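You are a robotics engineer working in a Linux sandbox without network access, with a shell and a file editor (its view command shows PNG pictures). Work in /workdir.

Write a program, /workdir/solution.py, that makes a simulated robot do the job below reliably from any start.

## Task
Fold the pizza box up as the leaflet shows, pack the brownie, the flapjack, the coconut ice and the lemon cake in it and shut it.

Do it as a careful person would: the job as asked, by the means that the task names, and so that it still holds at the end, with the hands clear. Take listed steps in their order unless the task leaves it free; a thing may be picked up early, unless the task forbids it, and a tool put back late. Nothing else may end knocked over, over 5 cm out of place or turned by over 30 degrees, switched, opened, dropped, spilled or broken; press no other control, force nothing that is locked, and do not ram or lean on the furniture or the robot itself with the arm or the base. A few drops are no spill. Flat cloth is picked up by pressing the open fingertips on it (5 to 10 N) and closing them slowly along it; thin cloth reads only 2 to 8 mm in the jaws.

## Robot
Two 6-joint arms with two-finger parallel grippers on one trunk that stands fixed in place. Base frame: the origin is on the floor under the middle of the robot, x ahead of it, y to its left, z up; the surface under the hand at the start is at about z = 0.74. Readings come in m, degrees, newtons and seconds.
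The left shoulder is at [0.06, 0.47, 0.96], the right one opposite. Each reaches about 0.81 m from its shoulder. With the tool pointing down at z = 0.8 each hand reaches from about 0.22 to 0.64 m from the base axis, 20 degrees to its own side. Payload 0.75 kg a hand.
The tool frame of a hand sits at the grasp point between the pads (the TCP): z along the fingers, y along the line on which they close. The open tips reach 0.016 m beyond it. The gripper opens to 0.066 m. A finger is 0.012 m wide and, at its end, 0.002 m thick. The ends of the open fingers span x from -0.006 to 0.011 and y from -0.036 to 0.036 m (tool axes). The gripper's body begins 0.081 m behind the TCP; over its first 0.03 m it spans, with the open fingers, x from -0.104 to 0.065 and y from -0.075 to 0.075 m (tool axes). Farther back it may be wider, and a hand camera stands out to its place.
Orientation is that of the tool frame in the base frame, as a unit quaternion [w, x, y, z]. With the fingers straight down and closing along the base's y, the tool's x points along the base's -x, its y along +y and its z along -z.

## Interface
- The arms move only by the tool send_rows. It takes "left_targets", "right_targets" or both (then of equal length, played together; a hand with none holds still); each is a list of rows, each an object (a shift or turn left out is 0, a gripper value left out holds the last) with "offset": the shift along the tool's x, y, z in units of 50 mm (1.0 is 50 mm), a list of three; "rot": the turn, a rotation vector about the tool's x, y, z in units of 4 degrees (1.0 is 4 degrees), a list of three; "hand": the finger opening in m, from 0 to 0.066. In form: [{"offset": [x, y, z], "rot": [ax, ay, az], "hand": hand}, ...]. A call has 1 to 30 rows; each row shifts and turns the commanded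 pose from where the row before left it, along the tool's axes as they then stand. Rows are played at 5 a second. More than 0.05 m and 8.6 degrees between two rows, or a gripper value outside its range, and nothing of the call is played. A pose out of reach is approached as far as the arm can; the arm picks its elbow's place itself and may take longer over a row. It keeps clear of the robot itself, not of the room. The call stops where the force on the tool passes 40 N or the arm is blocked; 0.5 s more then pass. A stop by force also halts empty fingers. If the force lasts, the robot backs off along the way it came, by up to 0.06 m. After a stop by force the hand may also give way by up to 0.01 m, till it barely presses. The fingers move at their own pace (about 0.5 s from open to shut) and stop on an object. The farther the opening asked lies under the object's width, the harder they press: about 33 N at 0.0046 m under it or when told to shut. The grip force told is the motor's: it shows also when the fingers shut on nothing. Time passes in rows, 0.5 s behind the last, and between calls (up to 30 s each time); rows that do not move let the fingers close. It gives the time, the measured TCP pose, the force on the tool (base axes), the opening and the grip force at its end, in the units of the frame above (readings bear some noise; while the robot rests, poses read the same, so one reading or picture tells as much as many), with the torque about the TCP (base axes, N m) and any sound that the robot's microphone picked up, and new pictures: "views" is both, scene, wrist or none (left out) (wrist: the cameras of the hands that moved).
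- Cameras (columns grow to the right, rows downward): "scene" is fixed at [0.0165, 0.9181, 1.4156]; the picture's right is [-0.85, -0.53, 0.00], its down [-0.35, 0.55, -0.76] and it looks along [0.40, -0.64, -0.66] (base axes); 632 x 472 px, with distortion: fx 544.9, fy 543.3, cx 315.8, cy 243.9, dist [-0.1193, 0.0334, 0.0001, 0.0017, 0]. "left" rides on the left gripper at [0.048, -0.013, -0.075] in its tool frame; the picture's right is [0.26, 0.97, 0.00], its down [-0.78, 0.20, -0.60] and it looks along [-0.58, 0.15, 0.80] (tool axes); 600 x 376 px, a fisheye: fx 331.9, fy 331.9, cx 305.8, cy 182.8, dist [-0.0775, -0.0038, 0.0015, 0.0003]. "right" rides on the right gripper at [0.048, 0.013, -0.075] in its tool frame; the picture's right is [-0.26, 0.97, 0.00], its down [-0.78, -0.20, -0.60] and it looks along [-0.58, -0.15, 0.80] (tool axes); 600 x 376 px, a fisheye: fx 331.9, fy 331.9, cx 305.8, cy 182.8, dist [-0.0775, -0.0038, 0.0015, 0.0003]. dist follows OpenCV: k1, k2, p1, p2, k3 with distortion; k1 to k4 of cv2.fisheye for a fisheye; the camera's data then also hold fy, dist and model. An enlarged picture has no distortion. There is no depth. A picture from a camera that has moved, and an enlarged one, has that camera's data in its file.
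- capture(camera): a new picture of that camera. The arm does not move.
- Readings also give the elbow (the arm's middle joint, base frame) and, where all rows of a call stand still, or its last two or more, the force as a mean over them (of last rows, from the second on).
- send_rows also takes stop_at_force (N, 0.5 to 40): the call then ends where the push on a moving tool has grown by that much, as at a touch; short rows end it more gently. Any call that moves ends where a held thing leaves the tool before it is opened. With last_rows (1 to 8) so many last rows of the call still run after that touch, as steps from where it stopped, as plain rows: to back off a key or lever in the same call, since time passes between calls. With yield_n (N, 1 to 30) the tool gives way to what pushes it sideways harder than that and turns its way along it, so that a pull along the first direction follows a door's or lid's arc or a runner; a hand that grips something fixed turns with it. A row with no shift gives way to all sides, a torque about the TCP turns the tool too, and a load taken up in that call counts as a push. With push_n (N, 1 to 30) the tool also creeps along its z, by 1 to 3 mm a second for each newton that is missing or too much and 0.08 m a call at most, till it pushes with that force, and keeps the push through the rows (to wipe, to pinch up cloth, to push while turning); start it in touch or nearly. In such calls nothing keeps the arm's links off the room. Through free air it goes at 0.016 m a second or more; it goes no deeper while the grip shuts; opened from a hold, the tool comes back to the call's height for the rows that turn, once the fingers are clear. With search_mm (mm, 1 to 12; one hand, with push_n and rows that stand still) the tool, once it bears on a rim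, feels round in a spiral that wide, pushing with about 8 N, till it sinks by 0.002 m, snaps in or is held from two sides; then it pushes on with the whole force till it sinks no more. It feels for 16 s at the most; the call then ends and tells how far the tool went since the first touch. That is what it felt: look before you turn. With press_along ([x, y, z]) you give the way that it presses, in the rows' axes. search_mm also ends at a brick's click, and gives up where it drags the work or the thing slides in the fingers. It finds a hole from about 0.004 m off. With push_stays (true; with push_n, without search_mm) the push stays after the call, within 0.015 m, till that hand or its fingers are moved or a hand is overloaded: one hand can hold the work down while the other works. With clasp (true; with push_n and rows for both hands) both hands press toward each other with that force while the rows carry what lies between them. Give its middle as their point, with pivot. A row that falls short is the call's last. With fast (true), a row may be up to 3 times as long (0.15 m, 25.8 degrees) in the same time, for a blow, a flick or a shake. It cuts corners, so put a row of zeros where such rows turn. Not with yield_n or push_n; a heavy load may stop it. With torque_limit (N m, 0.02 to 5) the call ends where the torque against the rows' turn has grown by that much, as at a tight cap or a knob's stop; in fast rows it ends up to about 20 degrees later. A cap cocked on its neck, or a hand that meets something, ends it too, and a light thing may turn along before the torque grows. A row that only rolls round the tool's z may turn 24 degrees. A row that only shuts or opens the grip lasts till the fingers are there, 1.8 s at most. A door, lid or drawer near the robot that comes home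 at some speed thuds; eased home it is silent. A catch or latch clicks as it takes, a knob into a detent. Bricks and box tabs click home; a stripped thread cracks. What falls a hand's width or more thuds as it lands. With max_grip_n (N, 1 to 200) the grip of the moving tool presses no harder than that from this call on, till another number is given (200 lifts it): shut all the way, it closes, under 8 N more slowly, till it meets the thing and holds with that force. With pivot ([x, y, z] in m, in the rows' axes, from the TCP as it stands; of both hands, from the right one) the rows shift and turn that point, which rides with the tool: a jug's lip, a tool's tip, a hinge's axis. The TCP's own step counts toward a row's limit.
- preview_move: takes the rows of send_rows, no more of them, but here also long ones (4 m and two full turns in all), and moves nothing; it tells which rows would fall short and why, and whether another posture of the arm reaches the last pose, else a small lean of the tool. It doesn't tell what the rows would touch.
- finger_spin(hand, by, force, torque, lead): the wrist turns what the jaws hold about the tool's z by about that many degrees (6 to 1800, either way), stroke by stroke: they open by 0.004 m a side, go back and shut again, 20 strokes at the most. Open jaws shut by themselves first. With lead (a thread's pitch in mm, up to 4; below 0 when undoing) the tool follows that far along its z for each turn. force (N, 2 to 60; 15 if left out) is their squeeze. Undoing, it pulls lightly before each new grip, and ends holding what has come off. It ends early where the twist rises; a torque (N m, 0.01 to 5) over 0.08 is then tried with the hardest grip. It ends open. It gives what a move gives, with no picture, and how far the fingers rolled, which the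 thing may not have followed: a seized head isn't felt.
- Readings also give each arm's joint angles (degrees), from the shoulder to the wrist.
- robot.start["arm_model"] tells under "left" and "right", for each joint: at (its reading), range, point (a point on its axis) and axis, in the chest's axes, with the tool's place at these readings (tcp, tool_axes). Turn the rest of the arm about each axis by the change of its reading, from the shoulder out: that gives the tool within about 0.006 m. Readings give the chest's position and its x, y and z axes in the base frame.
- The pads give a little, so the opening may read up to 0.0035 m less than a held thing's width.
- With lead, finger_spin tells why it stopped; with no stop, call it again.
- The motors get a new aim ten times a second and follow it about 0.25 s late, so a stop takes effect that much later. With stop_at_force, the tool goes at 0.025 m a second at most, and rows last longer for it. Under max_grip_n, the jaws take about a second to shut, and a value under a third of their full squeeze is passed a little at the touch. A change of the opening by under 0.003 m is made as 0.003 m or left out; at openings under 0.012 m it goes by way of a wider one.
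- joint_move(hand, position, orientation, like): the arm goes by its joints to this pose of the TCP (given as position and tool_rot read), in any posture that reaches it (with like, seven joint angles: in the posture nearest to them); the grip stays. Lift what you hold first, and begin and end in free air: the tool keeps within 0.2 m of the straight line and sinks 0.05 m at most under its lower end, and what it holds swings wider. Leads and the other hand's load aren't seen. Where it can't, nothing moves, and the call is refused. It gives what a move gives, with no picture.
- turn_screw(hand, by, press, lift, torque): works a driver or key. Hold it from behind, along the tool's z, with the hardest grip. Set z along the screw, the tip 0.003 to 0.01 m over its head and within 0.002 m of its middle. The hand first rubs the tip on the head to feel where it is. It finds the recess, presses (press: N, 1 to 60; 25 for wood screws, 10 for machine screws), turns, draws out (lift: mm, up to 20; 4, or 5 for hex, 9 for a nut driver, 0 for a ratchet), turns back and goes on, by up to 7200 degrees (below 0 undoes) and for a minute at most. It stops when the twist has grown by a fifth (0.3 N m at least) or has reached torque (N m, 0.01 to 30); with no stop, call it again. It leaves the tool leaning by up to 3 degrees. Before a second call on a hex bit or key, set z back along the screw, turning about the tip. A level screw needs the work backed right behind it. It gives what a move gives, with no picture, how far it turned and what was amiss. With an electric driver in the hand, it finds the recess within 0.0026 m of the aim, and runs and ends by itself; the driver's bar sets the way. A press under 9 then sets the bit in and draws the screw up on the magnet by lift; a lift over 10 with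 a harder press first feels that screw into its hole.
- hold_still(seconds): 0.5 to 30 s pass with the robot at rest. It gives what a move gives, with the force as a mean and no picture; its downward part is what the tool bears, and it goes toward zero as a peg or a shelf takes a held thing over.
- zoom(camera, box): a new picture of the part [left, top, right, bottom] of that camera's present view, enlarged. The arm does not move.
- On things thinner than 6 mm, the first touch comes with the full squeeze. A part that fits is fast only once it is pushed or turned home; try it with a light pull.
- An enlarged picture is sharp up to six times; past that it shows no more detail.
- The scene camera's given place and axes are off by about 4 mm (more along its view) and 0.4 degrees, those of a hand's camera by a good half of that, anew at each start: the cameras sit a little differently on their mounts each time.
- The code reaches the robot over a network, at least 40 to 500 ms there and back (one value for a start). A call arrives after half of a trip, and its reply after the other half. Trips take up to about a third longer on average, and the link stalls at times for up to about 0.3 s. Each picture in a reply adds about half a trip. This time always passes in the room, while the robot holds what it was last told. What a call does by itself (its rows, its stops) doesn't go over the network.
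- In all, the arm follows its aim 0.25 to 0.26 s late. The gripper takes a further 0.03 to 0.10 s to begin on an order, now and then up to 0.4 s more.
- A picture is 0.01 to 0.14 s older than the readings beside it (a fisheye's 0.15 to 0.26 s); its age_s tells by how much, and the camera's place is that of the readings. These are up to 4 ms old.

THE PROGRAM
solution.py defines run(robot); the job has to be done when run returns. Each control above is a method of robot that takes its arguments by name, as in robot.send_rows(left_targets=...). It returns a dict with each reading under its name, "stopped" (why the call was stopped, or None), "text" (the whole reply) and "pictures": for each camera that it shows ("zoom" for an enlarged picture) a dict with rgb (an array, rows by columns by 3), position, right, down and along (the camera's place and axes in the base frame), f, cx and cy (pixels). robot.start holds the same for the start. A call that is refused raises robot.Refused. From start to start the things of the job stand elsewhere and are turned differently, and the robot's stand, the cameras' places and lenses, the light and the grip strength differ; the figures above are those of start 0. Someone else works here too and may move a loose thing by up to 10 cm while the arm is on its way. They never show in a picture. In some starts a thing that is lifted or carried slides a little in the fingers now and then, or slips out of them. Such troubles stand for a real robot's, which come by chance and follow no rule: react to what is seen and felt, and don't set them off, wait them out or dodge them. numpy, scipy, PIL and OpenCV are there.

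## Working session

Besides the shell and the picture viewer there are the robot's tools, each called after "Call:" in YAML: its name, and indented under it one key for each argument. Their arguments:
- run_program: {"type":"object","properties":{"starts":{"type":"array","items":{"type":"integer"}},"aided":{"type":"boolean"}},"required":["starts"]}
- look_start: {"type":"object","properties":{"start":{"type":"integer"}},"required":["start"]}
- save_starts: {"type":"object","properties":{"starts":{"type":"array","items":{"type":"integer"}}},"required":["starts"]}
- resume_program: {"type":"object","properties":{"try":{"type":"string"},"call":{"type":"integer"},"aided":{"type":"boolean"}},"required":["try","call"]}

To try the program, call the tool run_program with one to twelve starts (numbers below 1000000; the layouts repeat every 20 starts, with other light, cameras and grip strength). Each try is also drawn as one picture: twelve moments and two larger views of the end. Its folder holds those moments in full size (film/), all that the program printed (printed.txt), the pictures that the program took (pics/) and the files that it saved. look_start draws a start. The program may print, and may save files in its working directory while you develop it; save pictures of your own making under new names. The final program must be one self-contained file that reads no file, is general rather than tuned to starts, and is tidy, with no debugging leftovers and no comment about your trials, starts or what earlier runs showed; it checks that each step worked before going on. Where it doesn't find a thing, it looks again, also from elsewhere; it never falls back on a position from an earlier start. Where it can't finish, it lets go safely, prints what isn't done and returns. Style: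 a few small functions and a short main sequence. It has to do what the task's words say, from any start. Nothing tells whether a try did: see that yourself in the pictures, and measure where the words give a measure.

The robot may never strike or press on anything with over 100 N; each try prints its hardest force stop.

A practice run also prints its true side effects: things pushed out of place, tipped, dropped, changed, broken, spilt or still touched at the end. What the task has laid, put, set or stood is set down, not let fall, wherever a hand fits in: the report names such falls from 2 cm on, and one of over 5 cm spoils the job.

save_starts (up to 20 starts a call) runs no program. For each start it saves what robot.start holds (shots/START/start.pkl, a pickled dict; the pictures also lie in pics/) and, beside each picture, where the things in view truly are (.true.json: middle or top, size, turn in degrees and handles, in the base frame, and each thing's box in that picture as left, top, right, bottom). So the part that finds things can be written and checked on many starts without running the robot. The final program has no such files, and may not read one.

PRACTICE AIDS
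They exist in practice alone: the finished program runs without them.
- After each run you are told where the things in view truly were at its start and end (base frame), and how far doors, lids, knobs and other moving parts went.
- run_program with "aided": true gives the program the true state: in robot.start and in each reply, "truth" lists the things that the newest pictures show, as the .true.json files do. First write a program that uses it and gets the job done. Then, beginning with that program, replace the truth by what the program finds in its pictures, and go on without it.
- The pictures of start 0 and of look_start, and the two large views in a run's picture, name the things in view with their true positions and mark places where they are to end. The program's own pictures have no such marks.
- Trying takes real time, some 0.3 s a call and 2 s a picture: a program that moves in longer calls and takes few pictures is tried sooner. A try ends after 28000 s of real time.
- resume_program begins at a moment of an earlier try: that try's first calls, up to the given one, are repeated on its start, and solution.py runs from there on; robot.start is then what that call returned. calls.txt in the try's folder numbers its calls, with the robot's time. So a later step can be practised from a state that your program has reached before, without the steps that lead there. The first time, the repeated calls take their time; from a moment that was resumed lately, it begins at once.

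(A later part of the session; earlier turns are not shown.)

```bash
cd /workdir; S=raise_lid ./sum.sh | sed -E 's/cake (....) seen [0-9]+ \S+ e/\1/g' | cut -c1-520
```

```text
#201
 raise_lid: > [344,179,-7] B=38 fl=53(+4) @850
 pack: > [324,94,-30] MOVED brownie [0.522, -0.01, 0.759] [0.512, -0.019, 0.759] 0.0 0 MOVED brownie [0.512, -0.019, 0.759] [0.5, -0.03, 0.759] 0.0 0 brow2,8,-3 brow1,-7,-2 brow2,-6,-2 MOVED brownie [0.312, 0.138, 0.824] [0.311, 0.137, 0.761] -30.0 0 brow4,-4,0 flap2,-10,0 MOVED flapjack [0.366, 0.106, 0.821] [0.364, 0.107, 0.756] 60.0 1 flap12,-10,-2 coco1,-7,-1 MOVED coconut ice [0.282, 0.085, 0.822] [0.28, 0.085, 0.759] -30.0 0 coco4,-2,-2 lemo1,-4,-2 MOVED lemon cake [0.338, 0.051, 0.818] [0.338, 0.049, 0.754] 
 shut_lid: B=91 lid=72 lid=94 fl=86(-55) nb=90(+7) fb=90(+7) @1005
#204
 raise_lid: B=38 @952
 pack: > [359,40,-6] fl=54(+4) brow-4,-14,-2 MOVED brownie [0.39, 0.016, 0.819] [0.388, 0.014, 0.754] 175.0 0 brow-1,-10,-1 flap-4,-15,1 MOVED flapjack [0.324, 0.02, 0.822] [0.324, 0.019, 0.763] 175.0 1 flap0,-6,-1 coco-3,-12,-1 MOVED coconut ice [0.397, 0.071, 0.816] [0.398, 0.071, 0.754] 175.0 0 coco1,-8,-1 lemo-5,-8,-1 lemo-5,-8,-1 MOVED lemon cake [0.332, 0.077, 0.818] [0.332, 0.076, 0.754] -95.0 0 lemo1,-3,-1 @1065
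 shut_lid: MOVED brownie [0.389, 0.014, 0.754] [0.381, -0.06, 0.754] 174.0 0 MOVED flapjack [0.326, 0.019, 0.754] [0.317, -0.054, 0.754] 174.0 0 MOVED coconut ice [0.4, 0.071, 0.754] [0.392, 0.0, 0.754] 174.0 0 MOVED lemon cake [0.332, 0.076, 0.754] [0.324, 0.005, 0.754] -95.0 0 UNSEEN1075(0,96) [352,-31,-6] B=87 lid=7(+61) MOVED brownie [0.381, -0.06, 0.754] [0.379, -0.072, 0.754] 173.0 0 MOVED coconut ice [0.393, 0.0, 0.754] [0.391, -0.013, 0.754] 174.0 0 MOVED lemon cake [0.324, 0.005, 0.754] [0.323, -0.007, 0.7
#207 TROUBLE Trouble('the box is not to be seen clearly') TROUBLE Trouble('the box is not to be seen clearly')
#208
 raise_lid: > [365,188,-2] B=39 fl=52(+5) @834
 pack: > [354,23,-1] brow8,-2,0 MOVED brownie [0.32, 0.053, 0.819] [0.321, 0.053, 0.76] 90.0 1 brow6,-4,-2 flap8,-3,2 MOVED flapjack [0.32, -0.006, 0.823] [0.32, -0.007, 0.76] 90.0 0 flap5,1,-2 coco5,-3,1 MOVED coconut ice [0.387, 0.056, 0.818] [0.386, 0.054, 0.755] 180.0 0 coco5,-3,2 lemo4,-3,0 MOVED lemon cake [0.385, -0.004, 0.821] [0.385, -0.006, 0.755] 179.0 0 lemo6,-2,2 @951
 shut_lid: B=91 lid=67 lid=93(-8) fl=86(-28) nb=90(+7) fb=90(+7) @990
#209
 raise_lid: B=38 fl=53(+7) @916
 pack: > [316,51,0] brow5,-7,2 MOVED brownie [0.282, 0.088, 0.817] [0.281, 0.089, 0.755] 90.0 2 brow4,-2,-2 flap3,-6,4 MOVED flapjack [0.283, 0.023, 0.819] [0.28, 0.023, 0.754] 90.0 1 flap3,-2,-2 coco6,-7,0 MOVED coconut ice [0.35, 0.086, 0.821] [0.348, 0.083, 0.754] 90.0 1 coco4,-3,2 lemo4,-6,2 MOVED lemon cake [0.348, 0.021, 0.82] [0.348, 0.023, 0.758] 90.0 1 lemo3,-5,2 @1034
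 shut_lid: e10,1,0 B=91 lid=67 lid=94(-9) fl=86(-28) @1072
#210
 raise_lid: > [347,173,-1] B=39 fl=52(+4) @814
 pack: > [314,47,-1] brow2,-1,2 MOVED brownie [0.348, 0.08, 0.818] [0.344, 0.077, 0.754] 89.0 0 brow2,0,0 flap1,2,1 MOVED flapjack [0.348, 0.016, 0.818] [0.349, 0.018, 0.758] 89.0 0 flap0,2,0 coco2,1,0 MOVED coconut ice [0.281, 0.08, 0.823] [0.28, 0.079, 0.757] 89.0 0 coco2,1,0 lemo2,2,0 MOVED lemon cake [0.282, 0.018, 0.816] [0.28, 0.019, 0.755] 90.0 1 lemo1,2,2 @928
 shut_lid: B=91 lid=66 MOVED brownie [0.344, 0.077, 0.754] [0.344, 0.09, 0.754] 89.0 0 MOVED flapjack [0.349, 0.017, 0.754] [0.349, 0.03, 0.754] 89.0 0 MOVED coconut ice [0.28, 0.078, 0.754] [0.28, 0.091, 0.754] 89.0 0 MOVED brownie [0.344, 0.091, 0.754] [0.343, 0.078, 0.754] 90.0 0 MOVED coconut ice [0.28, 0.092, 0.754] [0.279, 0.078, 0.754] 90.0 0 MOVED lemon cake [0.28, 0.031, 0.754] [0.28, 0.017, 0.754] 91.0 0 lid=94(-9) fl=86(-27) nb=90(+7) fb=90(+7) @967
#211
 raise_lid: > [359,169,-1] B=39 fl=53(+6) @878
 pack: > [315,52,-1] brow5,-3,0 MOVED brownie [0.347, 0.026, 0.815] [0.347, 0.028, 0.754] -91.0 1 brow0,-4,0 flap4,-3,2 MOVED flapjack [0.349, 0.089, 0.819] [0.348, 0.091, 0.755] -91.0 1 flap0,-4,0 coco5,-3,0 MOVED coconut ice [0.282, 0.025, 0.818] [0.279, 0.026, 0.754] -91.0 0 coco0,-3,0 lemo3,-3,0 MOVED lemon cake [0.282, 0.085, 0.819] [0.279, 0.083, 0.755] -91.0 1 lemo-2,2,0 @998
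 shut_lid: B=91 lid=69 lid=94 fl=86 nb=90(+7) fb=90(+7) @1035
#212
 raise_lid: > [357,190,0] B=39 fl=52(+6) @901
 pack: > [279,122,6] > > room-14,13 brow4,-1,0 MOVED brownie [0.239, 0.15, 0.825] [0.237, 0.151, 0.762] 96.0 0 brow2,-1,2 flap3,-2,0 MOVED flapjack [0.249, 0.09, 0.818] [0.247, 0.089, 0.754] 95.0 1 flap3,-1,1 coco3,-1,0 MOVED coconut ice [0.306, 0.154, 0.822] [0.305, 0.155, 0.759] 6.0 1 coco2,0,0 lemo2,-3,2 MOVED lemon cake [0.312, 0.098, 0.819] [0.309, 0.096, 0.755] 96.0 1 lemo3,-1,0 @1033
 shut_lid: B=91(-4) lid=68 lid=94 fl=86 nb=91(+6) fb=91(+6) @1071
#213
 raise_lid: > [376,156,-1] B=39 fl=51(+12) @970
 pack: > [325,57,-9] brow6,5,2 MOVED brownie [0.298, 0.097, 0.823] [0.298, 0.094, 0.754] -99.0 0 thud cake brow UNSEEN 1002 425,-163,19,82 e127,-257,2 brow-2,3,2 flap7,4,0 flap6,4,2 MOVED flapjack [0.363, 0.086, 0.821] [0.362, 0.086, 0.758] -98.0 1 flap-2,3,0 coco8,5,2 MOVED coconut ice [0.289, 0.036, 0.822] [0.288, 0.036, 0.759] -98.0 0 coco-2,1,0 lemo8,4,2 MOVED lemon cake [0.353, 0.027, 0.816] [0.354, 0.026, 0.755] -99.0 2 lemo-1,3,2 @1087
 shut_lid: e17,-2,0 B=91 lid=68(+5) lid=93 fl=86 nb=90(+7) fb=90(+7) @1127
#214
 raise_lid: > [348,176,-1] B=39 @846
 pack: > [327,50,-9] brow1,-3,2 MOVED brownie [0.356, 0.023, 0.821] [0.353, 0.021, 0.756] -9.0 1 brow2,-3,2 flap2,-3,1 MOVED flapjack [0.364, 0.082, 0.821] [0.364, 0.082, 0.758] -9.0 0 flap3,-2,0 coco2,0,1 MOVED coconut ice [0.29, 0.027, 0.822] [0.288, 0.027, 0.756] -9.0 0 coco2,-3,0 lemo5,-1,2 MOVED lemon cake [0.298, 0.086, 0.821] [0.298, 0.084, 0.757] -99.0 1 lemo3,2,0 @965
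 shut_lid: e6,-1,0 B=91 lid=68 fl=50(+4) lid=94(-9) fl=86(-28) fb=92(+5) @1005
#215
 raise_lid: B=40 lid=3 fl=52 @854
 pack: > [263,139,0] FS=90 > [299,113,-24] brow7,2,0 MOVED brownie [0.256, 0.097, 0.821] [0.258, 0.094, 0.754] 157.0 1 brow9,1,-1 MOVED flapjack [0.469, -0.091, 0.759] [0.442, -0.092, 0.759] -135.0 0 MOVED flapjack [0.442, -0.092, 0.759] [0.417, -0.094, 0.759] -135.0 0 flap4,7,-3 > MOVED brownie [0.259, 0.094, 0.754] [0.248, 0.102, 0.754] 172.0 0 [282,131,-8] flap6,3,0 MOVED flapjack [0.312, 0.092, 0.821] [0.312, 0.09, 0.756] 172.0 1 flap7,8,0 coco8,-1,0 MOVED coconut ice [0.255, 0.164, 0.817] [0.254, 0.166, 0.754]
 shut_lid: MOVED brownie [0.249, 0.101, 0.754] [0.252, 0.081, 0.754] 173.0 0 MOVED flapjack [0.313, 0.089, 0.754] [0.316, 0.069, 0.754] 173.0 0 MOVED coconut ice [0.254, 0.166, 0.754] [0.256, 0.147, 0.754] 83.0 0 MOVED lemon cake [0.32, 0.156, 0.754] [0.322, 0.135, 0.754] -7.0 0 STOP40 [283,103,-5] lid=16 > MOVED brownie [0.25, 0.079, 0.754] [0.312, 0.135, 0.754] 179.0 0 MOVED flapjack [0.315, 0.068, 0.754] [0.378, 0.13, 0.754] 180.0 0 MOVED coconut ice [0.254, 0.146, 0.754] [0.309, 0.201, 0.754] 89.0 0 MOVED lemon
#216 TROUBLE Trouble('the box is not to be seen clearly')
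```

```bash
cd /workdir && wc -l dev/*.py && cat sum.sh
```

```text
  301 dev/arm.py
   46 dev/cake.py
   68 dev/cal.py
  166 dev/dbg.py
    1 dev/e1.py
   19 dev/e_id.py
    7 dev/e_loc.py
   16 dev/e_run.py
   37 dev/e_s1.py
  125 dev/lid.py
   38 dev/main.py
  371 dev/ops.py
  151 dev/pack.py
  181 dev/room.py
  253 dev/see.py
 1780 total
#!/usr/bin/env python3
"""sum.sh [starts...] (env R run, S first stage regex, V=1 verbose): compact summary of a run's logs"""
import sys,re,os,glob
run=os.environ.get('R') or sorted(os.listdir('/workdir/runs'))[-1][:3]
for d in sorted(glob.glob(f'/workdir/runs/{run}_start*'),key=lambda d:int(d.split('start')[1])):
    n=d.split('start')[1]
    if sys.argv[1:] and n not in sys.argv[1:]: continue
    out,old,on,place=f'\n#{n}',{},not os.environ.get('S'),None
    gauge=(0,0,0)
    for f in sorted(glob.glob(f'/workdir/runs/*_start{n}/log.txt')):
        g=re.findall(r'cal place \[(.*)\]',open(f).read())
        if g and f.split('/')[3][:3]<=run: gauge=[float(x) for x in g[0].split()]
    for l in open(d+'/log.txt'):
        l=l.strip(); add=''
        if l.startswith('---'):
            if os.environ.get('S') and re.search(os.environ['S'],l): on=True
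            if os.environ.get('E') and re.search(os.environ['E'],l): on=False
            add='\n '+l[4:].replace('fold_','')+':'
        elif l.startswith('--'): add=' |'
        elif l.startswith(('seen','UNSEEN')):
            m=re.search(r'(\d+) \[(.*?)\] e(\S+) n(\S+) ?(.*)',l); p=[int(x) for x in m[2].split(',')]; e=[int(x)-round(g) for x,g in zip(m[3].split(','),gauge)]
            if l[0]=='U': add+=f' UNSEEN{m[1]}({m[4]})'
            if not place or max(abs(a-b) for a,b in zip(p,place))>12: add+=f' [{m[2]}]'
            place=p
            if max(abs(e[0]),abs(e[1]),2*abs(e[2]))>4 and l[0]=='s': add+=' e'+','.join(map(str,e))
            for k,v,err in re.findall(r'(\w+)=(-?\d+)(?:\((\S+)\))?',m[5]):
                v,err=int(v),int(err or 0); o=old.get(k,(0,0))
                if abs(v-o[0])>(2 if v<10 else 6) or abs(err)>7 and abs(err-o[1])>5: add+=f' {k}={v}'+(f'({err:+})' if err else ''); old[k]=v,err
        elif l.startswith('STOP '): add=' STOP'+(re.findall(r'at (\d+) N',l) or ['slip'])[0]
        elif l.startswith('STOPPED'): add=' NOREACH' if 'reach' in l else ''
        elif l.startswith('REACH'): add=' GUARD'+l.split()[1]
        elif l.startswith('HEARD'): add=' '+re.search(r'heard: ([^\'"]*)',l)[1]
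        elif l.startswith('reached'): add=' r'+l.split()[1]
        elif l.startswith('room'): w=l.split(); add=f' room{w[1]},{w[2]}' if min(int(w[1]),int(w[2]))<2 else ''
        elif l.startswith('carry'): add=' >pull' if 'pull' in l else ' >'
        elif l.startswith('CKPT'): add=' @'+l.split()[2]
        elif l.startswith('cal place'): add=' '+l[10:]
        elif l.startswith(('TROUBLE','MOVED','REFUSED','cake','File','Error')): add=' '+l[:150]
        if on or l.startswith('TROUBLE'): out+=add
    print(out,end='')
print()
```

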